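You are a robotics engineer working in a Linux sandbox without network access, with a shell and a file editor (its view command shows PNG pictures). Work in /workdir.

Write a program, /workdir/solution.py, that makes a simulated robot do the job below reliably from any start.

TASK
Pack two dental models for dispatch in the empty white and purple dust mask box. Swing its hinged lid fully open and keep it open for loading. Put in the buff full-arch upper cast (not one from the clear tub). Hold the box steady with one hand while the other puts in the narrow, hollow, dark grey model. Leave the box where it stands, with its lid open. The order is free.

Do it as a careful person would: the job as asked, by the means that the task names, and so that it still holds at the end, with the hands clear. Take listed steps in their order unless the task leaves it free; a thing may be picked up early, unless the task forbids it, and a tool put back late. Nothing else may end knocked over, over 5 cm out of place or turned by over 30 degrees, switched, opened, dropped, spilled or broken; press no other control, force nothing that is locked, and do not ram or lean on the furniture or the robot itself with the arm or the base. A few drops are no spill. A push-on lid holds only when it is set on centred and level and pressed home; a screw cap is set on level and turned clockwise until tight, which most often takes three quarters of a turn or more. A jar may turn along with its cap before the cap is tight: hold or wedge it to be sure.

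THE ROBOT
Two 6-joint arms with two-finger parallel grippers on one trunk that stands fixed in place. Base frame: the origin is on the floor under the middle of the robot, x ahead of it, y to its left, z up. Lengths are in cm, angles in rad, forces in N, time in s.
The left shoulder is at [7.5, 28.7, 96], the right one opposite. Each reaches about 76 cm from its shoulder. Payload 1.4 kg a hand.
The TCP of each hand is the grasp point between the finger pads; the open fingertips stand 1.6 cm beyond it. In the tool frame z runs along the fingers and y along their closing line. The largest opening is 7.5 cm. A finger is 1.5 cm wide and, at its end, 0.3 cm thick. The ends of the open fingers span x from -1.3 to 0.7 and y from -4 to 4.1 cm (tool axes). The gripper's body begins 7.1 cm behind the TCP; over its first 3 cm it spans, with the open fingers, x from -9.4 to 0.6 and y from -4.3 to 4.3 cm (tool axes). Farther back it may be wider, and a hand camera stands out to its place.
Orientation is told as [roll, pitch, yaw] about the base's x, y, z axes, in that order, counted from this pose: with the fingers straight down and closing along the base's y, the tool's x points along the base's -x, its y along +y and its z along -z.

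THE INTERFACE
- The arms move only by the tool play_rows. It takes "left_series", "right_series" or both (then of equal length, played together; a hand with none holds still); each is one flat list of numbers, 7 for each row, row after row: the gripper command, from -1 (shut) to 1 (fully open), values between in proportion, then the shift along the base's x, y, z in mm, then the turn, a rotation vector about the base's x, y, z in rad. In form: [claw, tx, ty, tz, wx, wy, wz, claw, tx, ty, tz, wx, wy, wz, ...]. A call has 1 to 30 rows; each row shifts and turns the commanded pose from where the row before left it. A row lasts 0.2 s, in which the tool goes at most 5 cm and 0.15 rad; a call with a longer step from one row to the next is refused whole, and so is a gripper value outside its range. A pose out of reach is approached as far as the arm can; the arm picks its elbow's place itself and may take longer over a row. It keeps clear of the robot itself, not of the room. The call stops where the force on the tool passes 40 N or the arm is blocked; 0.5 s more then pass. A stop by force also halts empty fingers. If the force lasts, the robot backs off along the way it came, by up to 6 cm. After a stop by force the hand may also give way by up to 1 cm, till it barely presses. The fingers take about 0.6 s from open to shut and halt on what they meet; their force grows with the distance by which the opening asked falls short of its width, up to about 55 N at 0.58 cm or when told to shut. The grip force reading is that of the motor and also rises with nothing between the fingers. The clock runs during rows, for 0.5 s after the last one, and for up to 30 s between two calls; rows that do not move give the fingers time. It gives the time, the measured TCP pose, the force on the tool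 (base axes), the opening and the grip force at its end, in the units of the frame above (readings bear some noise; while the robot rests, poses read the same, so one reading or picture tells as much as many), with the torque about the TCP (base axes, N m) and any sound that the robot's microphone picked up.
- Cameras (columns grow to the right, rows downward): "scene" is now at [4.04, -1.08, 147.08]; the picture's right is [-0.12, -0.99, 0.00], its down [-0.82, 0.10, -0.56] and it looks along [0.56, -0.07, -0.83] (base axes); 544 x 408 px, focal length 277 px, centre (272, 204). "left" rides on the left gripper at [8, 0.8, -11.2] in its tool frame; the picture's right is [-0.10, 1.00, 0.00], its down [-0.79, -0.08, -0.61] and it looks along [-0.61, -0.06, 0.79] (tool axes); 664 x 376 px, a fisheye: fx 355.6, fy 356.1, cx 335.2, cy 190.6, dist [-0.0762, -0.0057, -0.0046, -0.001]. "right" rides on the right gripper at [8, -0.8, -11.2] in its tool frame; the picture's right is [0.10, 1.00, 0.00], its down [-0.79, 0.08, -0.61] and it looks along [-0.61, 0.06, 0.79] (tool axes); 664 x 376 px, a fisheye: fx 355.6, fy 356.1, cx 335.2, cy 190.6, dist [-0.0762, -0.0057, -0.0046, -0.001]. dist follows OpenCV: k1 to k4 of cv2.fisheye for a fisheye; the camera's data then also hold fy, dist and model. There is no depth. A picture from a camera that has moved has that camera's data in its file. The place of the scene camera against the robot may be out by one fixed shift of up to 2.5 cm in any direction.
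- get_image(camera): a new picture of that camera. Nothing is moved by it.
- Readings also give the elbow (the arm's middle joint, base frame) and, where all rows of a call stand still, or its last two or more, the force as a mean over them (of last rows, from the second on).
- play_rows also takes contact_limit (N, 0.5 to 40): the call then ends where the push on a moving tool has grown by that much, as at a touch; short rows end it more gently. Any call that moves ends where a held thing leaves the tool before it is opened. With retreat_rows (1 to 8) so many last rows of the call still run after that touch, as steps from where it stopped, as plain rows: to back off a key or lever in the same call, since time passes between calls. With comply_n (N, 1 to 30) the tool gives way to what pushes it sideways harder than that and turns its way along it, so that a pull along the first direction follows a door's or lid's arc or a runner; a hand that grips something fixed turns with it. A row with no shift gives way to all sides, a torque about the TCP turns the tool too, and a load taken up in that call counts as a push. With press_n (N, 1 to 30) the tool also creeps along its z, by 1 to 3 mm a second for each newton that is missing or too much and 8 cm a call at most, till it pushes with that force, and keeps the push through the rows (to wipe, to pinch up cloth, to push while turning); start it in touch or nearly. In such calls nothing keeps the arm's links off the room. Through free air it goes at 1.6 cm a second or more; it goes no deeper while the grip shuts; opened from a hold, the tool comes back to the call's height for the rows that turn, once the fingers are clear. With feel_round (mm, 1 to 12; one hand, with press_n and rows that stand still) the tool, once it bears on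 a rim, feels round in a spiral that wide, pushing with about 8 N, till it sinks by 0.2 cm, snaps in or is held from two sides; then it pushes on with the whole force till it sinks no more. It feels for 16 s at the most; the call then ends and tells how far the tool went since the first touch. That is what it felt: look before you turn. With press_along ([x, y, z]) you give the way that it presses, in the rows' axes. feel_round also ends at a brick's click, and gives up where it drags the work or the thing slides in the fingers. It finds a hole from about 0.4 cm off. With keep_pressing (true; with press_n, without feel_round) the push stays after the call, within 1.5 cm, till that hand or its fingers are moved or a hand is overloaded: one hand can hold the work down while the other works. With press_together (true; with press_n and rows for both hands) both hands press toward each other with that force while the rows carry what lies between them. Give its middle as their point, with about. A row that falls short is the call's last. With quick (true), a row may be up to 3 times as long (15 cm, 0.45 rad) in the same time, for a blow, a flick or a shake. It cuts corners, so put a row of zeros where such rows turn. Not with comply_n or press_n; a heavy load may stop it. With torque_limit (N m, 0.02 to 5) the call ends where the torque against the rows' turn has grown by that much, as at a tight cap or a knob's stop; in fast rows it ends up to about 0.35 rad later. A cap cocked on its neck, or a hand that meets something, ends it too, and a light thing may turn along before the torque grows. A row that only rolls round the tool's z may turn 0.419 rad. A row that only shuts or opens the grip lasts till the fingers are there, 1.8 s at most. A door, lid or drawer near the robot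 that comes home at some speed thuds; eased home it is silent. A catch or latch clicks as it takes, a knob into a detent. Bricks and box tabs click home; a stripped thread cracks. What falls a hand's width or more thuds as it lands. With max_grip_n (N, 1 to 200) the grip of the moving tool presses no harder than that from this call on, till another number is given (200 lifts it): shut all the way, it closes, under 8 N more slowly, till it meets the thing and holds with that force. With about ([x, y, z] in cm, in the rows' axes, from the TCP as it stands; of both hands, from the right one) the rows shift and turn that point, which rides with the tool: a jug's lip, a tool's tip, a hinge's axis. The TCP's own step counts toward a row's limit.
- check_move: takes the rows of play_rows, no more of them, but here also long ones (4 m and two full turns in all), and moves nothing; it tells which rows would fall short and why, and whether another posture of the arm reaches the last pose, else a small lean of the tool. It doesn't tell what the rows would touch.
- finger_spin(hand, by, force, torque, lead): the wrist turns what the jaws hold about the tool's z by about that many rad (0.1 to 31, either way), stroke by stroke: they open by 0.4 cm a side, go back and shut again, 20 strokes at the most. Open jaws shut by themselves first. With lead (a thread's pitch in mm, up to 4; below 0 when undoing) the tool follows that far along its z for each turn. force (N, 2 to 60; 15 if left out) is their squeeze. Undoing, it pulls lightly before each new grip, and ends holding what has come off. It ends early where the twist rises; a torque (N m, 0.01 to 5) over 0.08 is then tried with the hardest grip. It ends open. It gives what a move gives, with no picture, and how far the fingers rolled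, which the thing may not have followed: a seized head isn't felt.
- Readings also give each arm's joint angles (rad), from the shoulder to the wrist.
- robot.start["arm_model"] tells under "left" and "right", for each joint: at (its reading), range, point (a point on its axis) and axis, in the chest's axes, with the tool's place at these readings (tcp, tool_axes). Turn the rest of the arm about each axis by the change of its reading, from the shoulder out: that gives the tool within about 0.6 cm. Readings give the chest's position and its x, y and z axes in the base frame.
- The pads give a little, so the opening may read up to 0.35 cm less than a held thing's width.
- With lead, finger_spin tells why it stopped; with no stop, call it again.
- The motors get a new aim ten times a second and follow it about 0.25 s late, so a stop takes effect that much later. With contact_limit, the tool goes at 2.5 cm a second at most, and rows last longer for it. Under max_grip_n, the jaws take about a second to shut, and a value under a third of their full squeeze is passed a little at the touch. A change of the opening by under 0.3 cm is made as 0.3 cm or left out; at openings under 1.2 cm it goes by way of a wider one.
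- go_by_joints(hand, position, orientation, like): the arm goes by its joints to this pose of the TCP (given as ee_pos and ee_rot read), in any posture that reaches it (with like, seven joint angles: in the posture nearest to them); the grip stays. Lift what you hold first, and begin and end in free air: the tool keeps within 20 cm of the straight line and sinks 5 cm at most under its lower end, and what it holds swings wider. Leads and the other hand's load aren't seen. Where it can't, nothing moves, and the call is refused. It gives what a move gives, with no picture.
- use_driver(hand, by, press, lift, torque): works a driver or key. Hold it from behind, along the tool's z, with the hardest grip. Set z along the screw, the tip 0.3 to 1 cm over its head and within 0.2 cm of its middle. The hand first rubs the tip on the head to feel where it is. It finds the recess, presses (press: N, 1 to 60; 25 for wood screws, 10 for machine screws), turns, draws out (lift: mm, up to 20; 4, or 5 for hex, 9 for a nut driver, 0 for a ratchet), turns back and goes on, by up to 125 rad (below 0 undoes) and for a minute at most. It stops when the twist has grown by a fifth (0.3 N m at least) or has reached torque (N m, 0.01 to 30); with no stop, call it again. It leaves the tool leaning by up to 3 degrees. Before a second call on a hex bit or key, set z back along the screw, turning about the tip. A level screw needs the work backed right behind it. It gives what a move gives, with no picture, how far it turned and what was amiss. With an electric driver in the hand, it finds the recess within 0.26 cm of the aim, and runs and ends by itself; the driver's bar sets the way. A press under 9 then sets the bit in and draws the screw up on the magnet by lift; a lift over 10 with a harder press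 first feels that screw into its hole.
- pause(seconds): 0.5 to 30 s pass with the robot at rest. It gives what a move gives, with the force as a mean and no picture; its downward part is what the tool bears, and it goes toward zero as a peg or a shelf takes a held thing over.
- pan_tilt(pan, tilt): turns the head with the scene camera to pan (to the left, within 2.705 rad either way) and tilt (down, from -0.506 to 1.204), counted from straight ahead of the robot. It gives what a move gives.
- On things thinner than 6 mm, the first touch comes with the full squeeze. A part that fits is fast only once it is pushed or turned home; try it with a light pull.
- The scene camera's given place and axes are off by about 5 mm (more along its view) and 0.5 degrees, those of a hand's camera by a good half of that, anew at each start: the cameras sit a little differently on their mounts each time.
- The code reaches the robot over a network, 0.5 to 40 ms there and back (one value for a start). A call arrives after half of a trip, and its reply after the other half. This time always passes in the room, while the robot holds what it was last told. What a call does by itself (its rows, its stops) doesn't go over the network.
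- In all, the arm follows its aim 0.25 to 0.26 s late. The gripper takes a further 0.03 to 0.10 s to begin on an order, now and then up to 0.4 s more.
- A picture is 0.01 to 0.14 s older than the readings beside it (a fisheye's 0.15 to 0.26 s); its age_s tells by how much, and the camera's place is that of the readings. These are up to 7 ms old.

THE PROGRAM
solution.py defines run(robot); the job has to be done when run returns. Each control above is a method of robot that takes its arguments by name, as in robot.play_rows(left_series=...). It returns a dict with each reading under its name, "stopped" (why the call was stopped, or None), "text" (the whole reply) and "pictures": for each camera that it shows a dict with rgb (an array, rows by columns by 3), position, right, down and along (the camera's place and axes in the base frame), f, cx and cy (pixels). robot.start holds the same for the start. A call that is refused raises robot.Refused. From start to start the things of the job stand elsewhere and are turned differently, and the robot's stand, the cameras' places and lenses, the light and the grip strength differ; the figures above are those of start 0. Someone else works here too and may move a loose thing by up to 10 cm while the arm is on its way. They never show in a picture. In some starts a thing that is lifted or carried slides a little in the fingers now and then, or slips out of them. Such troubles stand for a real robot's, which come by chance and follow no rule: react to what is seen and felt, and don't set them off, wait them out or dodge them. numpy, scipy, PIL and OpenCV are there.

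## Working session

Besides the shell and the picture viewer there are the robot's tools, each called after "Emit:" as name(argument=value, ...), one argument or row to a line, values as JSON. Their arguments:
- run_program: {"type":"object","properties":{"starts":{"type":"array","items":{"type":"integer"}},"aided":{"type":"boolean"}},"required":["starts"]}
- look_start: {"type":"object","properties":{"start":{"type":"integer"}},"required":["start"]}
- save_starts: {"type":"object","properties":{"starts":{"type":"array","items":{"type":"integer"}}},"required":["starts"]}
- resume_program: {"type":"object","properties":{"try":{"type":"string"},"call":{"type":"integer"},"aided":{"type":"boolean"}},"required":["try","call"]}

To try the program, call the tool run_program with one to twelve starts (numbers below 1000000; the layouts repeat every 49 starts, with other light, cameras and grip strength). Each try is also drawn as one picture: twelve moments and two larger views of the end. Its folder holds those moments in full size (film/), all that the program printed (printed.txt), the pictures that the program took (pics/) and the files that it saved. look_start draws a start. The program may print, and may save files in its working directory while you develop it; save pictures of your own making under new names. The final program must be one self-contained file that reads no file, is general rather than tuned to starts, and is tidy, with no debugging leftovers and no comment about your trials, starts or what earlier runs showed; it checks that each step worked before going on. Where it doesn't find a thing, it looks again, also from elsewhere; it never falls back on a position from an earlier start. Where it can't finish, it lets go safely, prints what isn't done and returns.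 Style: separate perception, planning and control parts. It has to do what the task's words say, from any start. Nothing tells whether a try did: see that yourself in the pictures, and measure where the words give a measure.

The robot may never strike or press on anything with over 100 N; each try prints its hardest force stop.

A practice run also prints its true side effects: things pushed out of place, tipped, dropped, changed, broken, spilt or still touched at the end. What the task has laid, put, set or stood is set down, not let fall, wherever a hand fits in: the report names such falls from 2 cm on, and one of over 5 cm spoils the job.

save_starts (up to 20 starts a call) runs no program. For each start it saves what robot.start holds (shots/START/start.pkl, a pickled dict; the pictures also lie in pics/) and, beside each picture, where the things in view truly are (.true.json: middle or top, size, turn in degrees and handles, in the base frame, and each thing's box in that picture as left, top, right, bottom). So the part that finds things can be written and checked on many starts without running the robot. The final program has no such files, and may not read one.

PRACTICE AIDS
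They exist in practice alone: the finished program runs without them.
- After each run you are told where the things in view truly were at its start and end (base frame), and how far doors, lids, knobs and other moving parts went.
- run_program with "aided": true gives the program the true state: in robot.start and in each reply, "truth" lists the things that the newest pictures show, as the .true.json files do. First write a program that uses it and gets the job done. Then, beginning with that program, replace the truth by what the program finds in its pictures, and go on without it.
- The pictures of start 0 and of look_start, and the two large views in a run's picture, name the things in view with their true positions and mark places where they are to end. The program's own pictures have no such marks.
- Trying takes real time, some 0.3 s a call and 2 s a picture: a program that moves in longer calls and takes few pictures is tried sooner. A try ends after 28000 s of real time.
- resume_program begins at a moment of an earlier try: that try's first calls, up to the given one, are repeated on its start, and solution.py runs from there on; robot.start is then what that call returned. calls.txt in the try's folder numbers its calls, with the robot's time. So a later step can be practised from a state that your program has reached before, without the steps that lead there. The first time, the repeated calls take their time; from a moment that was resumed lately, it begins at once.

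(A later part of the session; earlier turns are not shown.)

```bash
cd /workdir && cat src/e_job.py
```

```text
# =====================================================================================
# The job
# =====================================================================================

PARK = {side: posture(side, (np.array([20.0, 48 * sign, 105]), tool_axes(0.9 * sign, 0.2, 0, 0)))
        for side, sign in zip(SIDES, (1, -1))}
HEAD_AIMS = ((0.0, 0.85), (0.3, 0.75), (-0.3, 0.95))
HEAD_PLAY = np.diag([1.3] * 3 + [0.006] * 3) ** 2
GRIP_FORCE = {CAST: 38, MODEL: 19}
SQUEEZE = {ACROSS: 0.5, ENDWISE: 0.8}
BARELY_AJAR, WELL_AJAR = 0.22, 0.35
EMPTY_GAP = 0.7
GREATEST_FALL = 4.5
MOST_STEPS = 16


class Worker:
    """What is known of the bench, and the ways to move over it and to look at it."""

    def __init__(self, robot):
        self.body = Body(robot)
        self.rng = np.random.default_rng(0)
        self.box, self.clutter, self.things = None, None, {}
        self.handled, self.packed, self.lost, self.released = set(), set(), set(), {}
        self.calibrated, self.head_offset = False, NO_OFFSET
        self.open_enough = LID_STOP - np.radians(1.5)
        self.gaps = dict.fromkeys(SIDES, FULL_GAP)
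        self.loads = dict.fromkeys(SIDES)

    def room(self):
        return Room(self.box, {side: bias.local for side, bias in self.body.biases.items()}, dict(self.things),
                    self.clutter, {side: (self.body.joints(side), self.gaps[side]) for side in SIDES})

    # ------------------------------------------------------------ moving

    def travel(self, side, goal):
        """Take an arm to a posture by a clear way."""
        start = self.body.joints(side)
        if np.abs(goal - start).max() > 0.04:
            way, cost = plan_path(self.room(), side, start, goal, self.gaps[side], self.rng, self.loads[side])
            if cost > 15:
                raise Setback(f"no clear way for the {side} arm")
            self.body.follow({side: way})

    def glide(self, goals, pace=1.0, free=True):
        """Take hands straight to poses."""
        ways = {}
        for side, goal in goals.items():
            here = self.body.pose(side)
            shares = np.linspace(0, 1, 5)[:, None]
            ways[side] = posture(side, (here[0] + shares * (goal[0] - here[0]),
                                        rotation(shares * turn_between(here[1], goal[1])) @ here[1]))
            ways[side][0] = self.body.joints(side)
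        self.body.follow(ways, pace, free)

    def held_back(self, side, move, step):
        return (tip_of(self.body.pose(side)) - tip_of(move.at(step))) @ move.out

    def descend(self, side, move, steps, near=1.4):
        """Come in along a move by stages, each of which makes up for the error of the one before.

        The hand may be held up within near cm of the move's end.
        """
        def reached(step):
            self.glide({side: move.at(step)})
            return self.held_back(side, move, step) < 0.8

        if not all(reached(step) or reached(step) for step in steps) and self.held_back(side, move, 0.0) > near:
            raise Setback(f"something is in the way of the {side} hand")

    def bear_on(self, moves, firmness):
        """Creep in along moves until each hand is held back by so many cm; give the steps that they were sent to."""
        def held_back(side):
            return self.held_back(side, moves[side], steps[side])

        steps = dict.fromkeys(moves, 0.6)
        wanted = {side: firmness + np.clip(held_back(side), 0, 0.5) for side in moves}
        while loose := [side for side in moves if held_back(side) < wanted[side] and steps[side] > -1.7]:
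            steps.update({side: steps[side] - 0.3 for side in loose})
            self.body.follow({side: [posture(side, moves[side].at(steps[side] + back)) for back in (0.3, 0.0)]
                              for side in loose}, free=False)
        return steps

    def open_to(self, gaps):
        gaps = {side: gap for side, gap in gaps.items() if gap != self.gaps[side]}
        if gaps:
            self.body.set_gap(gaps)
            self.gaps.update(gaps)

    def park(self):
        if self.box is None:
            self.body.follow({side: [self.body.joints(side), PARK[side]] for side in SIDES})
        for side in sorted(SIDES, key=lambda side: -self.body.pose(side)[0][2]) if self.box else ():
            self.travel(side, PARK[side])
        for bias in self.body.biases.values():
            bias.local = bias.overall

    def go_look(self, side, target, distance, **wishes):
        pose, _ = plan_look(self.room(), side, target, distance, self.gaps[side], self.rng, **wishes)
        self.travel(side, posture(side, pose))

    # ------------------------------------------------------------ looking

    def look(self, side):
        """A new view of a hand's camera, and the hand's offset in it."""
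        view = self.body.view(side)
        return view, self.body.biases[side].offset(view)

    def map_bench(self, view):
        """Find the models that are still to be packed, and the clutter, in a picture of the head camera."""
        top = Top(view, self.head_offset, self.box, (22, -62), (98, 66), 0.2)
        for shape in (CAST, MODEL):
            find = None if shape in self.packed else top.best_find(shape, self.box, shape in self.handled)
            if find:
                self.things[shape] = find.pose
        self.clutter = top.clutter(self.box, self.things)

    def spot_box(self, lids):
        """Search the whole bench for the box with the head camera, turning the head if need be."""
        for aim in HEAD_AIMS:
            self.body.turn_head(*aim)
            view = self.body.view("scene")
            sighting = search_box(view, self.head_offset, lids)
            if sighting:
                return view, sighting.box
        raise Setback("the box is not to be seen")

    def calibrate(self):
        """Find the shut box, and measure by it how the arms and the head truly lie against their readings."""
        view, box = self.spot_box([0.0])
        self.box = replace(box, lid=0.0)
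        self.map_bench(view)
        views = {}
        for side in SIDES:
            self.go_look(side, self.box.middle, 28)
            views[side] = self.body.view(side)
            self.park()
        sightings = align_hands(views, {side: self.body.biases[side].expect(views[side]) for side in SIDES}, self.box)
        view = self.body.view("scene")
        box = replace(sightings["left"].box, lid=0.0)
        overview = BoxFitter(view).fit(box, (0.01, 0.03, 0.002), NO_OFFSET, HEAD_PLAY)
        if not all(sighting.borne_out(LIKELY) for sighting in (overview, *sightings.values())):
            raise Setback("the cameras do not agree on the box")
        self.box, self.head_offset, self.calibrated = box, overview.offset, True
        for side, sighting in sightings.items():
            self.body.biases[side].take_in(views[side], sighting)
        self.map_bench(view)

    def survey(self):
        """Measure the box, its lid and what lies on the bench anew with the head camera."""
        view = self.body.view("scene")
        sighting = track_box(view, self.head_offset, self.box)
        if not sighting:
            view, box = self.spot_box([0.0, 0.6, LID_STOP])
            sighting = track_box(view, self.head_offset, box)
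        if not sighting:
            raise Setback("the box was lost from sight")
        self.move_box(sighting.box)
        self.map_bench(view)

    def move_box(self, box):
        """Take note of the box's new pose; what is packed goes with it."""
        change = compose(box.pose, inverse(self.box.pose))
        self.things.update({shape: compose(change, self.things[shape]) for shape in self.packed})
        self.box = replace(box, lid=LID_STOP if box.lid > self.open_enough else max(box.lid, 0.0))

    def fit_bias(self, side, view, spread=(0.01, 0.001, 0.04)):
        """Sight the box in a hand's picture, and refit the arm's bias to it if the sighting is sure."""
        bias = self.body.biases[side]
        sighting = BoxFitter(view).fit(self.box, spread, *bias.expect(view), 3)
        if sighting.borne_out(SURE):
            bias.take_in(view, sighting)
        return sighting

    def sight_box(self, side, nudged=False):
        """Measure a hand against the box, which may have been nudged; where its camera can't tell, ask the head."""
        sighting = close = self.fit_bias(side, self.body.view(side), (0.5, 0.06, 0.04) if nudged else (0.01, 0.001, 0.04))
        if not close.borne_out(SURE):
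            sighting = BoxFitter(self.body.view("scene")).fit(self.box, (0.5, 0.05, 0.04), self.head_offset)
        if sighting.borne_out(SURE):
            self.move_box(replace(sighting.box, lid=LID_STOP) if self.box.lid == LID_STOP else sighting.box)
        elif not (close.borne_out(LIKELY) or sighting.borne_out(LIKELY)):
            raise Setback("the box is not where it was")

    def sight_thing(self, side, shape, middle, least_fit=0.68):
        """Whether a hand's camera sees a thing on the bench round a place."""
        top = Top(*self.look(side), self.box, middle[:2] - 20, middle[:2] + 20, 0.12)
        finds = [find for find in top.finds(shape, shape in self.handled)
                 if find.fit > least_fit and find.in_sight > 0.55 and np.linalg.norm(find.pose[0] - middle) < 15]
        if finds:
            self.things[shape] = finds[0].pose
        return bool(finds)

    def sight_closely(self, side, shape):
        """Whether a hand that is about to take a thing sees it where it should be."""
        find = Sheet.facing(*self.look(side), self.box, self.things[shape][0]).refind(shape, self.things[shape])
        if not find or find.fit < 0.68 or find.in_sight < 0.5 or np.linalg.norm(find.pose[0] - self.things[shape][0]) > 2.5:
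            return False
        self.things[shape] = find.pose
        return True

    def sight_in_box(self, side, shape):
        """Whether a hand's camera sees a thing lie in the box."""
        view, middle = self.body.view(side), self.box.middle[:2]
        self.fit_bias(side, view)
        finds = Top(view, self.body.biases[side].offset(view), self.box, middle - 18, middle + 18, 0.12, True).finds(shape, True)
        if not finds or finds[0].fit < 0.4:
            return False
        if shape not in self.things or (finds[0].fit > 0.8 and finds[0].in_sight > 0.5):
            self.things[shape] = finds[0].pose
        self.packed.add(shape)
        return True

    def look_into_box(self, side, shape, along):
        self.go_look(side, carried(self.box.pose, np.array([along, 0.0, 2.0])), 24, past_box=True)
        return self.sight_in_box(side, shape)

    def search(self, shape):
        """Look for a missing thing: in the box, with the head turned, then all round the box with the hands.

        One that was let go inside the box and is nowhere to be seen lies hidden there.
        """
        for side in SIDES:
            if any(self.look_into_box(side, shape, along) for along in (-4.5, 4.5)):
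                return
            self.park()
        for aim in HEAD_AIMS[::-1]:
            self.body.turn_head(*aim)
            self.map_bench(self.body.view("scene"))
        if shape in self.things:
            return
        for side, sign in zip(SIDES, (1, -1)):
            for step in ((5, 14), (-14, 5), (-8, 25)):
                middle = self.box.middle + [step[0], sign * step[1], Shape.MIDDLE - RIM / 2]
                self.go_look(side, middle, 28, past_box=True)
                if self.sight_thing(side, shape, middle, 0.75):
                    return
            self.park()
        if shape in self.released:
            self.things[shape] = compose(self.box.pose, self.released[shape])
            self.packed.add(shape)
        else:
            self.lost.add(shape)


class Job(Worker):
    """The steps of the job, each tried again after a setback."""

    def __init__(self, robot):
        super().__init__(robot)
        self.exits, self.sources = dict.fromkeys(SIDES), dict.fromkeys(SIDES)
        self.cracks = dict.fromkeys(SQUEEZE, 0)

    # ------------------------------------------------------------ the lid

    def crack_lid(self):
        """Lift the lid a little way between the shut fingers of both hands."""
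        crack = plan_crack(self.room(), self.rng, self.cracks)

        def moves(angle, away=0.0):
            return {side: Move(shifted(contact.following(angle), away * contact.away), -contact.press).on(self.box.pose)
                    for side, contact in crack.contacts.items()}

        def poses(step, angle, away=0.0):
            return {side: move.at(step) for side, move in moves(angle, away).items()}

        self.open_to(dict.fromkeys(SIDES, 0.0))
        for side in SIDES:
            self.travel(side, posture(side, poses(1.4, self.box.lid, 1.2)[side]))
            self.sight_box(side)
        self.exits = {side: self.box.pose[1] @ (contact.away - contact.press) for side, contact in crack.contacts.items()}
        for step, away in ((1.4, 0.4), (1.1, 0.1), (0.6, 0.0)):
            self.glide(poses(step, self.box.lid, away))
        steps = self.bear_on(moves(self.box.lid), SQUEEZE[crack.edges] + 0.15 * min(self.cracks[crack.edges], 2))
        self.cracks[crack.edges] += 1
        lifts = {side: [posture(side, poses(steps[side], angle)[side]) for angle in np.linspace(self.box.lid, crack.angle, 7)]
                 for side in SIDES}
        self.body.follow(lifts, 0.9, free=False)
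        self.body.follow({side: [lifts[side][-1], posture(side, pose)] for side, pose in poses(1.2, crack.angle, 0.8).items()}, 0.7)
        self.exits = dict.fromkeys(SIDES)
        self.box = replace(self.box, lid=crack.angle)

    def swing_lid(self, stroke):
        """Push the lid from below toward its stop. One that a full stroke moves no further stands at its stop."""
        side, before = stroke.side, self.box.lid

        def joints(pose):
            return posture(side, compose(self.box.pose, pose))

        self.open_to({side: 0.0})
        self.go_look(side, self.box.middle + 3 * UP, 26, toward=self.box.pose[1] @ stroke.entry[1])
        self.sight_box(side)
        self.travel(side, joints(stroke.entry))
        way = [joints(pose) for pose in stroke.poses]
        for part in (way[:1], way[1:-2], way[-2:], [joints(stroke.leave)]):
            self.body.follow({side: [self.body.joints(side), *part]}, 0.8)
        self.box = replace(self.box, lid=min(stroke.angle, LID_STOP))
        if stroke.angle > LID_STOP and before > LID_STOP - np.radians(12):
            self.open_enough = before - np.radians(2)

    def open_lid(self):
        """Swing the lid if a finger gets under it, and else crack it."""
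        stroke = plan_stroke(self.room(), self.rng) if self.box.lid > BARELY_AJAR else None
        if stroke and (stroke.cost < 1.2 or self.box.lid > WELL_AJAR):
            self.swing_lid(stroke)
        else:
            self.crack_lid()

    # ------------------------------------------------------------ the models

    def grasp(self, roles, shape, spot):
        """Shut the fingers on a thing where it lies, and give the plan by which it was taken."""
        side, transfer, expected = roles.side, roles.transfer, self.things[shape][0]
        for _ in range(2):
            self.open_to({side: FULL_GAP})
            self.go_look(side, expected, 22, past_box=True)
            if not self.sight_thing(side, shape, expected):
                del self.things[shape]
                raise Setback(f"the {shape.name} is not to be seen where it was")
            if np.linalg.norm(self.things[shape][0] - expected) > 4.5:
                raise Setback(f"the {shape.name} has been moved")
            transfer = plan_transfer(self.room().holding(OTHER[side], roles.hold), side, shape, self.rng, spot, transfer)
            self.open_to({side: shape.gap})
            self.travel(side, posture(side, transfer.pick.on(self.things[shape]).at(5.3)))
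            if self.sight_closely(side, shape):
                break
        self.handled.add(shape)
        move = self.sources[side] = transfer.pick.on(self.things[shape])
        self.exits[side] = 4.5 * move.out
        self.descend(side, move, (4.3, 3.2, 1.9, 0.8, 0.2))
        self.glide({side: shifted(move.pose, -0.3 * UP)}, free=False)
        self.body.set_gap({side: 0.0}, GRIP_FORCE[shape], 3)
        if abs(self.body.gap(side) - transfer.width) > 1.2:
            raise Setback(f"the fingers did not shut well on the {shape.name}")
        return transfer

    def lift(self, side, shape, transfer):
        self.gaps[side], self.loads[side] = release_gap(self.body.gap(side)), carried(transfer.held, shape.skin)
        self.exits[side] = 4.5 * UP
        del self.things[shape]
        self.released.pop(shape, None)
        self.leave(side)
        self.check_grip(side, shape)

    def feel_for_load(self, side, load):
        """Shut the fingers gently, and note whether they hold this load or nothing."""
        self.body.set_gap({side: 0.0}, min(GRIP_FORCE.values()), 5)
        self.loads[side] = load
        if self.body.gap(side) < EMPTY_GAP:
            self.loads[side], self.gaps[side] = None, 0.0

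    def check_grip(self, side, shape):
        if self.body.gap(side) < EMPTY_GAP:
            raise Setback(f"the {shape.name} is not in the fingers")

    def place(self, side, shape, transfer):
        """Set a held thing down in the box and draw the fingers out."""
        self.travel(side, posture(side, transfer.place.on(self.box.pose).at(8.0)))
        self.check_grip(side, shape)
        self.sight_box(side, nudged=shape is MODEL)
        move = transfer.place.on(self.box.pose)
        self.exits[side] = 8.0 * move.out
        self.descend(side, move, (7.0, 5.8, 4.2, 2.6, 1.1, 0.0), np.clip(GREATEST_FALL - transfer.fall, 1.0, 2.6))
        self.check_grip(side, shape)
        load, self.loads[side] = self.loads[side], None
        self.leave(side)
        self.feel_for_load(side, load)
        if self.loads[side] is not None:
            raise Setback(f"the {shape.name} did not leave the fingers")
        position, axes = compose(move.pose, transfer.held)
        self.things[shape] = position - UP * transfer.fall, axes
        self.released[shape] = compose(inverse(self.box.pose), self.things[shape])

    def put_back(self, side):
        """Set a held thing down where it was taken from."""
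        move = self.sources[side]
        self.travel(side, posture(side, shifted(move.pose, 4.5 * UP)))
        for height in (2.0, 0.2):
            self.glide({side: shifted(move.pose, height * UP)})
        self.loads[side], self.gaps[side], self.exits[side] = None, min(self.gaps[side] + 1.0, FULL_GAP), 4.5 * move.out
        self.leave(side)

    def steady(self, side, hold):
        """Pinch a wall of the box, or press on its rim."""
        self.open_to({side: hold.gap})
        self.travel(side, posture(side, hold.move.on(self.box.pose).at(4.5)))
        self.sight_box(side)
        move = hold.move.on(self.box.pose)
        self.exits[side] = 4.0 * move.out
        if hold.gap:
            self.descend(side, move, (3.6, 2.5, 1.1, 0.0))
            self.body.set_gap({side: 0.0}, 6, 3)
            self.glide({side: shifted(move.pose, -0.5 * UP)}, free=False)
        else:
            self.descend(side, move, (3.0, 1.6, 0.6), 2.2)
            self.bear_on({side: move}, 0.6)

    def leave(self, side):
        """Draw a hand back from what it touches, letting go unless it carries a thing."""
        step, self.exits[side] = self.exits[side], None
        if step is not None:
            if self.loads[side] is None:
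                self.body.set_gap({side: self.gaps[side]})
            self.glide({side: shifted(self.body.pose(side), step)})

    def pack(self, shape):
        """Put a thing into the box and see that it lies there. The cast leaves the model its end of the box."""
        spot = None
        if shape is CAST and MODEL in self.things:
            later = plan_roles(self.room().without(CAST), MODEL, self.rng, True).transfer
            spot = np.copysign(5.0, -compose(later.place.pose, later.held)[0][0])
        roles = plan_roles(self.room(), shape, self.rng, shape is MODEL, spot)
        side = roles.side
        steady_first = roles.hold and bars_the_holder(self.room(), roles, shape, self.rng)
        if steady_first:
            self.steady(OTHER[side], roles.hold)
        transfer = self.grasp(roles, shape, spot)
        if roles.hold and not steady_first:
            self.steady(OTHER[side], roles.hold)
        self.lift(side, shape, transfer)
        self.place(side, shape, transfer)
        self.sight_in_box(side, shape)
        self.leave(OTHER[side])
        self.look_into_box(side, shape, np.clip(self.released[shape][0][0], -5, 5))
        if shape not in self.packed:
            del self.things[shape]

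    # ------------------------------------------------------------ the whole

    def undone(self):
        lid = [] if self.box and self.box.lid == LID_STOP else ["open the lid"]
        return lid + [f"put in the {shape.name}" for shape in (CAST, MODEL) if shape not in self.packed]

    def next_step(self):
        """The step that is due, or None."""
        if self.box.lid < LID_STOP:
            return self.open_lid
        for shape in (CAST, MODEL):
            if shape in self.things and shape not in self.packed:
                return partial(self.pack, shape)
            if shape not in self.packed | self.lost:
                return partial(self.search, shape)
        return None

    def stand_back(self):
        """Set down what is still held, let go of the box and take both arms out of the picture."""
        for side in sorted(SIDES, key=lambda side: self.loads[side] is None):
            if self.loads[side] is not None:
                self.feel_for_load(side, self.loads[side])
            self.leave(side)
            if self.loads[side] is not None:
                self.put_back(side)
        self.park()

    def run(self):
        for steps_left in range(MOST_STEPS, -1, -1):
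            try:
                self.stand_back()
                if self.calibrated:
                    self.survey()
                else:
                    self.calibrate()
                step = self.next_step()
                if not (step and steps_left):
                    break
                step()
            except (Setback, self.body.robot.Refused) as setback:
                print("Setback:", setback)
        for part in self.undone():
            print("Not done:", part)


def run(robot):
    Job(robot).run()
```

```bash
cd /workdir && cat src/c_plan.py
```

```text
# =====================================================================================
# Planning: poses and paths are found by search; a cost of 1 is the edge of what is sound
# =====================================================================================

AXES_LOW, AXES_HIGH = [-0.5, -1.2, -2.0], [1.6, 1.2, 2.0]
PAD_SPOT = np.array([-0.7, 0.0, 0.6])
PINCH_GAP = 2.8

# The top edges of the box: outward normal, distance from the middle, half length.
EDGES = {"front": (np.array([0.0, -1, 0]), HALF_WIDTH, HALF_LENGTH), "hinge": (np.array([0.0, 1, 0]), HALF_WIDTH, HALF_LENGTH),
         "head": (np.array([1.0, 0, 0]), HALF_LENGTH, HALF_WIDTH), "foot": (np.array([-1.0, 0, 0]), HALF_LENGTH, HALF_WIDTH)}
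ACROSS, ENDWISE = ("front", "hinge"), ("head", "foot")

# The long edges of the shut fingers: where each begins at the tip, and its direction.
TIP_CORNERS, _BEHIND = (np.array([(x, sign * thick, z) for x in (low, high) for sign in (-1, 1)])
                        for z, low, high, thick in FINGER[[0, 2]])
FINGER_LINES = unit(_BEHIND - TIP_CORNERS)


def shortfall(value, wanted, least):
    """0 where a value is as wanted, 1 where it is just bearable, and rising steeply beyond."""
    share = np.maximum((wanted - value) / (wanted - least), 0)
    return np.minimum(share, 1) ** 2 + 12 * np.maximum(share - 1, 0)


def angle_between(a, b):
    return np.arccos(np.clip((unit(a) * unit(b)).sum(-1), -1, 1))


def shifted(pose, step):
    return pose[0] + step, pose[1]


def stacked(poses):
    return np.concatenate([pose[0] for pose in poses]), np.concatenate([pose[1] for pose in poses])


def first(pose):
    return pose[0][0], pose[1][0]


def repeated(pose, count=1):
    return np.broadcast_to(pose[0], (count, 3)), np.broadcast_to(pose[1], (count, 3, 3))


@dataclass(frozen=True)
class Move:
    """A pose at which the fingers do their work, and the straight way out from it."""
    pose: tuple
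    out: np.ndarray

    def at(self, step):
        return shifted(self.pose, step * self.out)

    def on(self, frame):
        """The same move seen from outside the frame that it is given in."""
        return Move(compose(frame, self.pose), frame[1] @ self.out)


class Search:
    """Differential evolution. The trial maps rows of parameters to their costs and what they stand for."""

    def __init__(self, trial, low, high, rng, size=64, seeds=()):
        self.trial, self.low, self.high, self.rng = trial, np.array(low, float), np.array(high, float), rng
        rows = np.vstack([rng.uniform(low, high, (6 * size, len(low))), *seeds])
        costs = np.concatenate([trial(part)[0] for part in np.array_split(rows, 6)])
        best = np.argsort(costs)[:size]
        self.rows, self.costs = rows[best], costs[best]

    @property
    def cost(self):
        return float(self.costs.min())

    def advance(self, rounds, enough=0.0):
        rng, size = self.rng, len(self.rows)
        for _ in range(rounds):
            if self.cost < enough:
                break
            leaders = self.rows[np.argsort(self.costs)[rng.integers(0, size // 6, size)]]
            one, two = self.rows[rng.integers(0, size, (2, size))]
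            rows = self.rows + rng.uniform(0.3, 0.9, (size, 1)) * (leaders - self.rows + one - two)
            rows = np.where(rng.random(rows.shape) < rng.uniform(0.5, 1.0, (size, 1)), rows, self.rows)
            rows = (self.rows + np.clip(2 * rows - self.rows, 2 * self.low - self.rows, 2 * self.high - self.rows)) / 2
            costs = self.trial(rows)[0]
            better = costs < self.costs
            self.rows[better], self.costs[better] = rows[better], costs[better]
        return self

    def result(self):
        return self.trial(self.rows[[np.argmin(self.costs)]])[1](self.cost)


def best_of(searches, rounds):
    """Run the searches side by side, drop the worse half again and again, and give the winner's result."""
    while True:
        searches = sorted((search.advance(rounds) for search in searches), key=lambda search: search.cost)
        if len(searches) == 1:
            return searches[0].result()
        searches = searches[:len(searches) // 2]


@dataclass(frozen=True)
class Room:
    """What the planner knows: the box, each arm's joint biases, loose things, other clutter and resting arms."""
    box: Box
    biases: dict
    things: dict
    clutter: Field = None
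    arms: dict = None

    def without(self, shape):
        return replace(self, things={other: pose for other, pose in self.things.items() if other is not shape})

    def axes(self, side, target, angles):
        """Tool axes for lean, sway and roll as seen from the shoulder toward a target."""
        away = target - SHOULDER[side]
        return tool_axes(np.arctan2(away[..., 1], away[..., 0]), *angles.T)

    def holding(self, side, hold):
        """The room once an arm has taken up a hold of the box, if there is one."""
        if hold is None:
            return self
        return replace(self, arms={**self.arms, side: (posture(side, hold.move.on(self.box.pose).pose), hold.gap)})

    def reach(self, side, pose):
        """The joint angles for poses, and what their nearness to the arm's limits costs."""
        joints, spare = joints_for(side, pose)
        read = joints - self.biases[side]
        room = np.minimum(read - JOINT_LOW, JOINT_HIGH - read).min(-1)
        return joints, shortfall(spare, 1.5, 0.25) + shortfall(room, 0.2, 0.05)

    def distances(self, locate, lid):
        """The distances of points to each obstacle; locate gives their coordinates in any frame."""
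        point = locate((np.zeros(3), np.eye(3)))
        found = {"bench": point[2] - BENCH_Z, "walls": walls_distance(*locate(self.box.pose)),
                 "trunk": np.maximum.reduce([point[0] - TRUNK_FRONT, np.abs(point[1]) - TRUNK_HALF_WIDTH, point[2] - TRUNK_TOP]),
                 "lid": lid_distance(*locate(compose(self.box.pose, lid_pose(lid))))}
        if self.clutter:
            found["clutter"] = self.clutter(*point)
        found.update((shape, shape.field(*locate(pose))) for shape, pose in self.things.items())
        return found

    def distances_of(self, points, lid=None):
        return self.distances(lambda frame: np.moveaxis(carried(inverse(frame), points), -1, 0),
                              self.box.lid if lid is None else lid)

    def gaps(self, pose, cloud, lid=None):
        """The gaps between the balls of a cloud, at many poses, and each obstacle."""
        found = self.distances(lambda frame: coordinates(compose(inverse(frame), pose), cloud.centres),
                               self.box.lid if lid is None else lid)
        return {name: distance - cloud.radii for name, distance in found.items()}

    def arm_gap(self, side, joints, gap, lid=None):
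        """The least gap from the forearm to the room, and from the arm to the other arm, less its margin."""
        found = self.distances_of(arm_balls(arm_chain(side, joints)[1]), lid)
        least = np.min([(distance - ARM_RADII).min(1) for name, distance in found.items() if name != "trunk"], 0)
        if self.arms:
            other = arm_bulk(OTHER[side], *self.arms[OTHER[side]])
            least = np.minimum(least, apart(arm_bulk(side, joints, gap), other) - 1.0)
        return least

    def cost(self, side, pose, gap, wanted=1.0, least=0.4, cloud=None, lid=None, touch=None):
        """What poses cost for reach and closeness. touch maps an obstacle to the tool z beyond which it may be met."""
        cloud = cloud or hand_cloud(gap)
        joints, cost = self.reach(side, pose)
        gaps = self.gaps(pose, cloud, lid)
        for name, z in (touch or {}).items():
            gaps[name] = gaps[name] + 9 * (cloud.centres[:, 2] > z)
        gaps["bench"] += np.where(cloud.centres[:, 2] > 0, 0.4, 0).astype(np.float32)
        return cost + crowding(gaps, wanted, least) + shortfall(self.arm_gap(side, joints, gap, lid), wanted + 0.7, least)


def crowding(gaps, wanted, least):
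    near = np.minimum.reduce(list(gaps.values()))
    return shortfall(near.min(1), wanted, least) + 0.2 * np.maximum(least - near, 0).sum(1)


def apart(one, other):
    """The least gap between two sets of balls."""
    a, b = np.float32(one[0]), np.float32(other[0])
    squares = (a * a).sum(-1)[..., :, None] + (b * b).sum(-1)[..., None, :] - 2 * a @ transposed(b)
    return (np.sqrt(np.maximum(squares, 0)) - np.float32(one[1][:, None] + other[1])).min((-1, -2))


def over_poses(costs, count):
    """Join the costs of several poses of each of count candidates."""
    costs = costs.reshape(-1, count)
    return costs.max(0) + 0.3 * costs.mean(0)


# ---------------------------------------------------------------- free motion

def plan_path(room, side, start, goal, gap, rng, load=None):
    """Joint angles along a clear way between two postures, and its cost."""
    cloud = hand_cloud(gap, 1.5)
    cloud = cloud if load is None else cloud.joined(load)

    def clearance(joints):
        pose = pose_at(side, joints)
        near = np.minimum.reduce(list(room.gaps(pose, cloud).values()))
        return np.minimum(near.min(1), room.arm_gap(side, joints, gap)), pose[0]

    end_gaps, ends = clearance(np.array([start, goal]))

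    def judge(joints):
        gaps, places = clearance(joints.reshape(-1, 6))
        wanted = (end_gaps - 0.15 + 0.35 * np.linalg.norm(places[:, None] - ends, axis=-1)).min(1).clip(None, 2.5)
        cost = shortfall(gaps - wanted, 0, -0.15 - 0.4 * np.maximum(wanted, 0)) + shortfall(places[:, 0], 17, 12)
        cost += shortfall(joints.reshape(-1, 6)[:, 2], 0.41, 0.36)
        travel = np.linalg.norm(np.diff(places.reshape(joints.shape[:2] + (3,)), axis=1), axis=-1)
        return over_poses(cost.reshape(len(joints), -1).T, len(joints)), travel.sum(1)

    def through(knots, count):
        shares = ((np.arange(count) + 1) / count)[:, None]
        legs = knots[:, :-1, None] + shares * np.diff(knots, axis=1)[:, :, None]
        return legs.reshape(len(knots), -1, 6)

    def trial(rows, count):
        vias = np.clip(np.array([start, goal]) + rows.reshape(-1, 2, 6),
                       JOINT_LOW + room.biases[side] + 0.04, JOINT_HIGH + room.biases[side] - 0.04)
        knots = np.concatenate([np.broadcast_to(start, (len(rows), 1, 6)), vias, np.broadcast_to(goal, (len(rows), 1, 6))], 1)
        cost, travel = judge(through(knots, count))
        return cost + 0.004 * travel + 0.1 * np.abs(np.diff(knots, axis=1)).sum((1, 2)), lambda _: knots[0]

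    best = judge(through(np.array([[start, goal]]), 60))[0][0], np.array([start, goal])
    for count, scale in ((8, 0.25), (14, 0.5), (20, 0.9)):
        if best[0] < 0.3:
            break
        search = Search(lambda rows: trial(rows, count), [-scale] * 12, [scale] * 12, rng, 36,
                        [rng.normal(size=(40, 12)) * scale / 4])
        knots = search.advance(40).result()
        best = min(best, (judge(through(knots[None], 40))[0][0], knots), key=lambda pair: pair[0])
    return best[1], best[0]


def plan_look(room, side, target, distance, gap, rng, toward=None, past_box=False):
    """A pose from which the hand's camera sees a target just above the fingers, and its cost.

    With past_box, neither the walls nor the lid may come into the line of sight.
    """
    cloud = hand_cloud(gap, 1.5)

    def trial(rows):
        raised, aside, farther = rows[:, 3:].T
        axes = room.axes(side, target, rows[:, :3])
        sight = unit(np.stack([np.sin(raised - LENS_TILT), aside, np.cos(raised - LENS_TILT)], 1))
        pose = target - turned(axes, LENS + sight * distance * farther[:, None]), axes
        cost = room.cost(side, pose, gap, 3.5, 1.5, cloud) + shortfall(-turned(axes, sight)[:, 2], 0.75, 0.3)
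        cost += 2 * (farther - 1) ** 2 + 8 * (raised - 0.22) ** 2 + aside ** 2
        cost += 0.05 * (rows[:, 1:3] ** 2).sum(1) if toward is None else 0.3 * ((axes - toward) ** 2).sum((1, 2))
        if past_box:
            reaches = np.arange(1.0, 22)
            found = room.distances_of(target - turned(axes, sight)[:, None] * reaches[:, None])
            cost += shortfall(np.minimum(found["walls"], found["lid"]), 2.8, 1.0).mean(1) * 3
        return cost, lambda total: (first(pose), total)

    low, high = AXES_LOW + [0.1, -0.5, 0.8], AXES_HIGH + [0.35, 0.5, 1.7]
    return Search(trial, low, high, rng, 48).advance(40).result()


# ---------------------------------------------------------------- the lid

def edge_point(name, along):
    """Points on a top edge of the box; along runs with the box's x or y."""
    normal, distance, _ = EDGES[name]
    return normal * distance + np.abs(normal[[1, 0, 2]]) * along[:, None] + UP * (RIM + CARD)


def lean_on_edge(point, normal, axes, depth):
    """Lay the shut fingers across a level edge with their tip some depth below it, on the normal's side.

    Gives the pose, how far the touching face leans from upright over the edge, and the cost of a poor overlap.
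    """
    corners, lines = TIP_CORNERS @ transposed(axes), FINGER_LINES @ transposed(axes)
    below = (depth + turned(axes, TIP)[:, 2])[:, None] - corners[..., 2]
    runs = below / np.maximum(lines[..., 2], 0.1)
    crossings = corners + runs[..., None] * lines
    pick = np.arange(len(axes)), np.argmin(crossings @ normal, 1)
    slope = np.arctan2(-lines[pick] @ normal, lines[pick][:, 2])
    cost = shortfall(below[pick], 1.2, 0.6) + shortfall(runs[pick], 1.6, 0.9) + shortfall(runs[pick], 2.8, 4.0)
    return (point - crossings[pick], axes), slope, cost


@dataclass(frozen=True)
class Contact:
    """Shut fingers on an edge of the box (box frame): their pose, the place they touch, and how they press and let go."""
    pose: tuple
    point: np.ndarray
    press: np.ndarray
    away: np.ndarray

    def following(self, angle):
        """The pose that keeps the touched place of the lid once the lid has opened by an angle."""
        on_lid = self.point - lid_pose(0.0)[0]
        return shifted(self.pose, turned(lid_pose(angle)[1], on_lid) - on_lid)


@dataclass(frozen=True)
class Crack:
    """The pair of edges that is squeezed, each hand's contact, and the angle that they lift the lid to."""
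    edges: tuple
    contacts: dict
    angle: float
    cost: float


def plan_crack(room, rng, failures):
    """Both hands squeeze the top of the shut box between them and lift the lid by friction.

    The lid slips less when squeezed across than endwise; failures counts how often each has slipped.
    """
    room = replace(room, arms=None)
    to_box = inverse(room.box.pose)

    def trial(pair, order, rows):
        angle, by_ends, edges = rows[:, 0], pair == ENDWISE, dict(zip(SIDES, pair[::order]))
        own = dict(zip(SIDES, (rows[:, 1:7], rows[:, 7:])))
        points = {side: edge_point(edges[side], own[side][:, 0] * (EDGES[edges[side]][2] - 0.7)) for side in SIDES}
        cost, contacts, bulks = shortfall(angle, 0.7, 0.3) * 0.5 + 3.2 * by_ends + 2.5 * failures[pair], {}, []
        for side in SIDES:
< truncated lines 322-331 >
...fall(slope, 0.2, 0.0) + shortfall(angle_between(press, -away), 0.3, 0.65) + 0.3 * down ** 2
            else:
                cost += shortfall(slope, 0.2 if by_ends else 0.27, 0.1) + shortfall(angle_between(press + 0.1 * UP, -away), 0.42, 0.75)
            if by_ends:
                last_slope = lean_on_edge(point, normal, about(0, angle) @ axes, depth)[1]
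                cost += shortfall(HALF_WIDTH - point[:, 1], 6.0, 3.0) + shortfall(np.maximum(slope, last_slope), 0.22, 0.6)
            contacts[side] = Contact(pose, point, press, away)
            lids = np.concatenate([0 * angle, angle / 2, angle])
            poses = compose(room.box.pose, stacked([shifted(contacts[side].following(share * angle), press * 0.2)
                                                    for share in (0, 0.5, 1)]))
            cost += over_poses(room.cost(side, poses, 0.0, 0.9, 0.3, hand_cloud(0.0, 1.3), lids,
                                         {"walls": -3.5, "lid": -3.5}), len(rows))
            entry = shifted(pose, 1.2 * away - 1.4 * press)
            cost += 0.5 * room.reach(side, compose(room.box.pose, entry))[1]
            bulks.append(arm_bulk(side, posture(side, poses), 0.0))
        cost += over_poses(shortfall(apart(*bulks), 3.5, 1.5), len(rows))
        return cost, lambda total: Crack(pair, {side: Contact(first(c.pose), c.point[0], c.press[0], c.away[0])
                                                for side, c in contacts.items()}, float(angle[0]), total)

    low, high = [0.4] + 2 * ([-1, 0.6, 0] + AXES_LOW), [0.8] + 2 * ([1, 3, 1.6] + AXES_HIGH)
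    return best_of([Search(partial(trial, pair, order), low, high, rng)
                    for pair in (ACROSS, ACROSS, ENDWISE) for order in (1, -1)], 70)


@dataclass(frozen=True)
class Stroke:
    """A fingertip's way under the lid (box frame), with the poses at which it comes in and leaves."""
    side: str
    entry: tuple
    poses: list
    leave: tuple
    angle: float
    cost: float


def under_lid(axes, spot, angle):
    """Shut fingers whose tip lies over a spot of the lid and that just touch its underside.

    Gives the pose in the box's frame, and how far the fingers would wedge against the lid's edges.
    """
    lid = lid_pose(angle)
    axes = transposed(lid[1]) @ axes
    place = np.pad(spot, ((0, 0), (0, 1))) - turned(axes, TIP)
    fingers = hand_cloud(0.0, 0.5)
    x, y, z = coordinates((place, axes), fingers.centres[fingers.centres[:, 2] > -3.6])
    beyond = np.maximum(np.maximum(np.abs(x) - HALF_LENGTH, -y - LID_DEPTH), 0)
    top = (z - 2.5 * beyond).max(1)
    wedge = (z - 0.6 * beyond).max(1) - top
    return compose(lid, (place - UP * top[:, None], axes)), wedge


def plan_stroke(room, rng):
    """One fingertip swings the lid as far toward its stop as it can."""
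    room = replace(room, arms=None)
    begin, full = room.box.lid, LID_STOP + 0.12

    def way(rows, side, count):
        shares = np.linspace(0, 1, count)[:, None]
        angles = begin + shares * (rows[:, 0] - begin)
        values = (rows[:, 1:6] + shares[..., None] * (rows[:, 6:11] - rows[:, 1:6])).reshape(-1, 5)
        axes = about(2, -room.box.yaw) @ room.axes(side, room.box.middle, values[:, 2:])
        return *under_lid(axes, values[:, :2], angles.ravel()), angles.ravel(), values[:, :2]

    def trial(rows, side):
        count = len(rows)
        poses, wedge, angles, spots = way(rows, side, 5)
        inset = np.minimum(HALF_LENGTH - np.abs(spots[:, 0]), spots[:, 1] + LID_DEPTH)
        cost = shortfall(wedge, 0.05, 1.2) + shortfall(inset, 1.9, 0.9) + shortfall(-spots[:, 1], 6.5, 3.5)
        cost += 0.002 * spots[:, 0] ** 2
        cost += room.cost(side, compose(room.box.pose, poses), 0.0, 1.0, 0.4, hand_cloud(0.0, 1.3), angles, {"lid": -3.6})
        ends = np.r_[:count, 4 * count:5 * count]
        clear = poses[0][ends] - 1.2 * lid_pose(angles[ends])[1][..., 2], poses[1][ends]
        cost = over_poses(cost, count) + 1.5 * (full - rows[:, 0]) + 0.3 * (rows[:, 0] < full - 0.08)
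        cost += over_poses(room.cost(side, compose(room.box.pose, clear), 0.0, 0.7, 0.3, hand_cloud(0.0, 1.3), angles[ends]), count)
        cost += 0.1 * ((rows[:, 6:11] - rows[:, 1:6]) ** 2 * [0.3, 0.3, 1, 1, 1]).sum(1)

        def result(total):
            steps = way(rows, side, 3 + int((rows[0, 0] - begin) / 0.07))[0]
            return Stroke(side, (clear[0][0], clear[1][0]), list(zip(*steps)), (clear[0][1], clear[1][1]), rows[0, 0], total)

        return cost, result

    low = [min(begin + 0.35, full - 0.01)] + 2 * ([-8.5, -8.5] + AXES_LOW)
    high = [full] + 2 * ([8.5, -3.5] + AXES_HIGH)
    steady = rng.uniform(low, high, (400, 11))
    steady[:, 6:] = steady[:, 1:6]
    return best_of([Search(lambda rows, side=side: trial(rows, side), low, high, rng, seeds=[half])
                    for side in SIDES for half in (steady[:200], steady[200:])], 40)


# ---------------------------------------------------------------- the models

@dataclass(frozen=True)
class Transfer:
    """A pick in the thing's frame, the thing's pose in the tool's frame, and a place in the box's frame."""
    pick: Move
    held: tuple
    width: float
    place: Move
    fall: float
    cost: float
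    row: np.ndarray


def way_out(axes, upright):
    """A direction between straight back and straight up that runs along the pads."""
    direction = UP * upright[:, None] - axes[..., 2] * (1 - upright[:, None])
    return unit(direction - axes[..., 1] * (direction * axes[..., 1]).sum(-1, keepdims=True))


def pad_margin(pose, points):
    """How far pairs of points lie inside the outline of the pads."""
    x, _, z = np.moveaxis(carried(inverse(pose), points), -1, 0)
    low, high, _ = finger_section(z)
    return np.min([FINGER[0, 0] - z, 0.75 * (x - low), high - x], axis=(0, 2))


SLIDE = 1.0
PICK_LOW, PICK_HIGH = AXES_LOW + [-1.2, -1.4, 0, 0], AXES_HIGH + [1.0, 0.8, 1, 1]
PLACE_LOW, PLACE_HIGH = AXES_LOW + [-7.5, -3.0, 0.1, 0], AXES_HIGH + [7.5, 3.0, 4.5, 1]


def picking(room, side, shape, rows):
    """Grasps of a thing: their cost, the move, the thing's pose in the hand once gripped, and its width there.

    The fingers reach down to the bench, so that a thing that slides in them is still held.
    """
    thing = room.things[shape]
    axes = room.axes(side, thing[0], rows[:, :3])
    ends = carried(thing, shape.grips)
    spans = ends[:, 1] - ends[:, 0]
    alike = axes[..., 1] @ unit(spans).T
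    index = np.minimum(rows[:, 6] * len(spans), len(spans) - 1).astype(int)
    span = spans[index] * np.sign(alike[np.arange(len(rows)), index])[:, None]
    middle = ends[index].mean(1)
    spot = PAD_SPOT + np.stack([rows[:, 3], 0 * rows[:, 3], rows[:, 4]], 1)
    pose = middle - turned(axes, spot), axes
    hand = hand_cloud(shape.gap, 1.2)
    cost = shortfall(pad_margin(pose, ends[index]), 0.8, 0.1) + shortfall(pad_margin(pose, ends[index] - SLIDE * UP), 0.15, -0.5)
    cost += shortfall(coordinates(pose, hand.centres)[2].min(1) - BENCH_Z, 0.1, -0.1)
    swing = np.cross(unit(span), axes[..., 1])
    cost += shortfall(angle_between(span, axes[..., 1]), 0.03, 0.45) + 0.08 * np.linalg.norm(middle - thing[0], axis=1)
    turn = rotation(swing)
    held = compose(inverse(pose), (middle + turned(turn, thing[0] - middle), turn @ thing[1]))
    out = way_out(axes, rows[:, 5])
    poses = stacked([shifted(pose, out * step) for step in (0, 2.0, 4.5)])
    cost += over_poses(room.cost(side, poses, shape.gap, 0.85, 0.4, hand, touch={"bench": -2.5}), len(rows))
    return cost + shortfall(out[:, 2], 0.8, 0.4), Move(pose, out), held, np.linalg.norm(span, axis=1)


def placing(room, side, shape, held, gap, rows):
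    """Ways to set a held thing down in the box: their cost, the move, and how far the thing then settles."""
    room = room.without(shape)
    centre = carried(room.box.pose, np.pad(rows[:, 3:5], ((0, 0), (0, 1))))
    axes = room.axes(side, centre, rows[:, :3])
    turn = axes @ held[1]
    centre[:, 2] += CARD + rows[:, 5] - (turn[:, 2] @ shape.skin.T).min(1)
    pose = centre - turned(axes, held[0]), axes
    out = way_out(axes, rows[:, 6])
    steps = (0, 2.0, 4.5, 8.0)
    cost = over_poses(room.cost(side, stacked([shifted(pose, out * step) for step in steps]), gap, 1.0, 0.4,
                                hand_cloud(gap, 1.1)), len(rows))
    skin = stacked([(centre + out * step, turn) for step in steps])
    gaps = room.gaps(skin, Cloud(shape.skin, np.zeros(1, np.float32)))
    gaps.pop("bench")
    x, y, z = coordinates(compose(inverse(room.box.pose), skin), shape.skin)
    gaps["walls"] = corner_distance(np.minimum(HALF_LENGTH - np.abs(x), HALF_WIDTH - np.abs(y)) - CARD, z - RIM)
    cost += over_poses(crowding(gaps, 1.0, 0.35), len(rows))
    fall = centre[:, 2] - BENCH_Z - CARD - Shape.MIDDLE
    cost += 0.15 * fall + 1.5 * shortfall(fall, 1.2, 3.8) + 0.4 * np.clip(fall - 1.2, 0, 3)
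    cost += 0.2 * (1 - turn[:, 2, 2]) + 0.8 * turn[:, 2, 1] ** 4
    return cost + shortfall(out[:, 2], 0.7, 0.4), Move(pose, out), fall


def release_gap(held_gap):
    return min(np.ceil(2 * (held_gap + 0.8)) / 2, FULL_GAP)


def in_frame(frame, move):
    """The first of many moves, seen from a frame."""
    return Move(first(move.pose), move.out[0]).on(inverse(frame))


def plan_transfer(room, side, shape, rng, spot=None, earlier=None):
    """A grasp of a thing together with its place in the box, near a spot along the box where one is wished.

    An earlier plan, if there is one, joins the search.
    """
    gap = release_gap(np.linalg.norm(np.diff(shape.grips[0], axis=0)) + 0.3)

    def trial(rows):
        pick_cost, pick, held, width = picking(room, side, shape, rows[:, :7])
        place_cost, place, fall = placing(room, side, shape, held, gap, rows[:, 7:])
        cost = pick_cost + place_cost + (0 if spot is None else 0.12 * np.abs(rows[:, 10] - spot))
        return cost, lambda total: Transfer(in_frame(room.things[shape], pick), first(held), float(width[0]),
                                            in_frame(room.box.pose, place), float(fall[0]), total, rows[0])

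    def search(seeds):
        low, high = PICK_LOW + PLACE_LOW, PICK_HIGH + PLACE_HIGH
        return Search(trial, low, high, rng, 48, [np.clip(seeds, low, high)])

    searches = []
    for low, high in ((-2.0, 0.0), (0.0, 2.0)):
        bounds = (PICK_LOW[:2] + [low] + PICK_LOW[3:], PICK_HIGH[:2] + [high] + PICK_HIGH[3:])
        grasps = Search(lambda rows: picking(room, side, shape, rows), *bounds, rng).advance(10).rows
        for _ in range(2):
            seeds = np.hstack([grasps.repeat(4, 0), rng.uniform(PLACE_LOW, PLACE_HIGH, (4 * len(grasps), 7))])
            searches.append(search(seeds))
    if earlier:
        scales = np.linspace(0, 0.25, 200)[:, None]
        searches.append(search(earlier.row + scales * rng.normal(size=(200, len(earlier.row)))))
    return best_of(searches, 50)


# ---------------------------------------------------------------- steadying the box

@dataclass(frozen=True)
class Hold:
    """A pinch of a wall, or with no gap a press on its rim (box frame)."""
    move: Move
    gap: float
    cost: float


def plan_holds(room, side, rng, needed):
    """The best pinch and presses on each free wall, best first, keeping out of a needed space (balls)."""

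    def judged(name, rows, pose, gap, cost, touch):
        pose = compose(room.box.pose, pose)
        out = way_out(pose[1], rows[:, -1]) if gap else np.broadcast_to(UP, pose[0].shape)
        poses = stacked([shifted(pose, out * step) for step in (0, 2.0, 4.0)])
        cost = cost + over_poses(room.cost(side, poses, gap, 0.9, 0.4, hand_cloud(gap, 1.1), touch=touch), len(rows))
        cost += shortfall(EDGES[name][2] * (1 - np.abs(rows[:, 0])), 2.0, 0.8)
        intrusion = np.maximum(4 - apart(arm_bulk(side, posture(side, pose), gap), needed), 0)
        return cost + 0.3 * intrusion, lambda _: Hold(in_frame(room.box.pose, Move(pose, out)), gap, float(cost[0]))

    def pinch(name, rows):
        point = edge_point(name, rows[:, 0] * EDGES[name][2]) - UP * rows[:, 1:2] - EDGES[name][0] * CARD / 2
        axes = about(2, -room.box.yaw) @ room.axes(side, carried(room.box.pose, point), rows[:, 2:5])
        askew = np.arccos(np.abs(axes[..., 1] @ EDGES[name][0]).clip(0, 1))
        cost = shortfall(askew, 0.0, 0.13) + shortfall(rows[:, 1], 1.0, 0.3)
        return judged(name, rows, (point - turned(axes, PAD_SPOT), axes), PINCH_GAP, cost, None)

    def press(name, sign, rows):
        point = edge_point(name, rows[:, 0] * EDGES[name][2]) - UP * CARD
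        axes = about(2, -room.box.yaw) @ room.axes(side, carried(room.box.pose, point), rows[:, 2:5])
        pose, slope, cost = lean_on_edge(point, sign * EDGES[name][0], axes, rows[:, 1])
        return judged(name, rows, pose, 0.0, cost + shortfall(slope, 1.0, 0.75) + 5, {"walls": -3.5})

    trials = [trial for name in ("front", "head", "foot")
              for trial in (partial(pinch, name), partial(press, name, 1), partial(press, name, -1))]
    searches = [Search(trial, [-1, 0.3] + AXES_LOW + [0], [1, 2.0] + AXES_HIGH + [1], rng, 40).advance(60) for trial in trials]
    return [search.result() for search in sorted(searches, key=lambda search: search.cost)]


@dataclass(frozen=True)
class Roles:
    """The hand that carries a thing and its plan, and how the other hand steadies the box, if it does."""
    side: str
    transfer: Transfer
    hold: Hold = None

    @property
    def cost(self):
        return self.transfer.cost + (self.hold.cost if self.hold else 0)


def plan_roles(room, shape, rng, steadied, spot=None):
    """Share out the work of putting a thing into the box."""
    best = None
    for side in sorted(SIDES, key=lambda side: np.linalg.norm(room.things[shape][0] - SHOULDER[side])):
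        alone = plan_transfer(room, side, shape, rng, spot)
        holds = [None]
        if steadied:
            needed = arm_bulk(side, posture(side, alone.place.on(room.box.pose).pose), shape.gap)
            holds = plan_holds(room, OTHER[side], rng, needed)[:4]
        for hold in holds:
            roles = Roles(side, alone, hold)
            if best and roles.cost > best.cost - 0.5:
                continue
            if hold:
                roles = Roles(side, plan_transfer(room.holding(OTHER[side], hold), side, shape, rng, spot, alone), hold)
            best = roles if best is None or roles.cost < best.cost else best
        if best.cost < 1.5:
            break
    return best


def bars_the_holder(room, roles, shape, rng):
    """Whether the arm that takes a thing would be in the other's way to its hold."""
    side, holder = roles.side, OTHER[roles.side]
    picking_arm = posture(side, roles.transfer.pick.on(room.things[shape]).pose), shape.gap
    goal = posture(holder, roles.hold.move.on(room.box.pose).at(4.5))
    room = replace(room, arms={**room.arms, side: picking_arm})
    return plan_path(room, holder, room.arms[holder][0], goal, roles.hold.gap, rng)[1] > 1.0
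```

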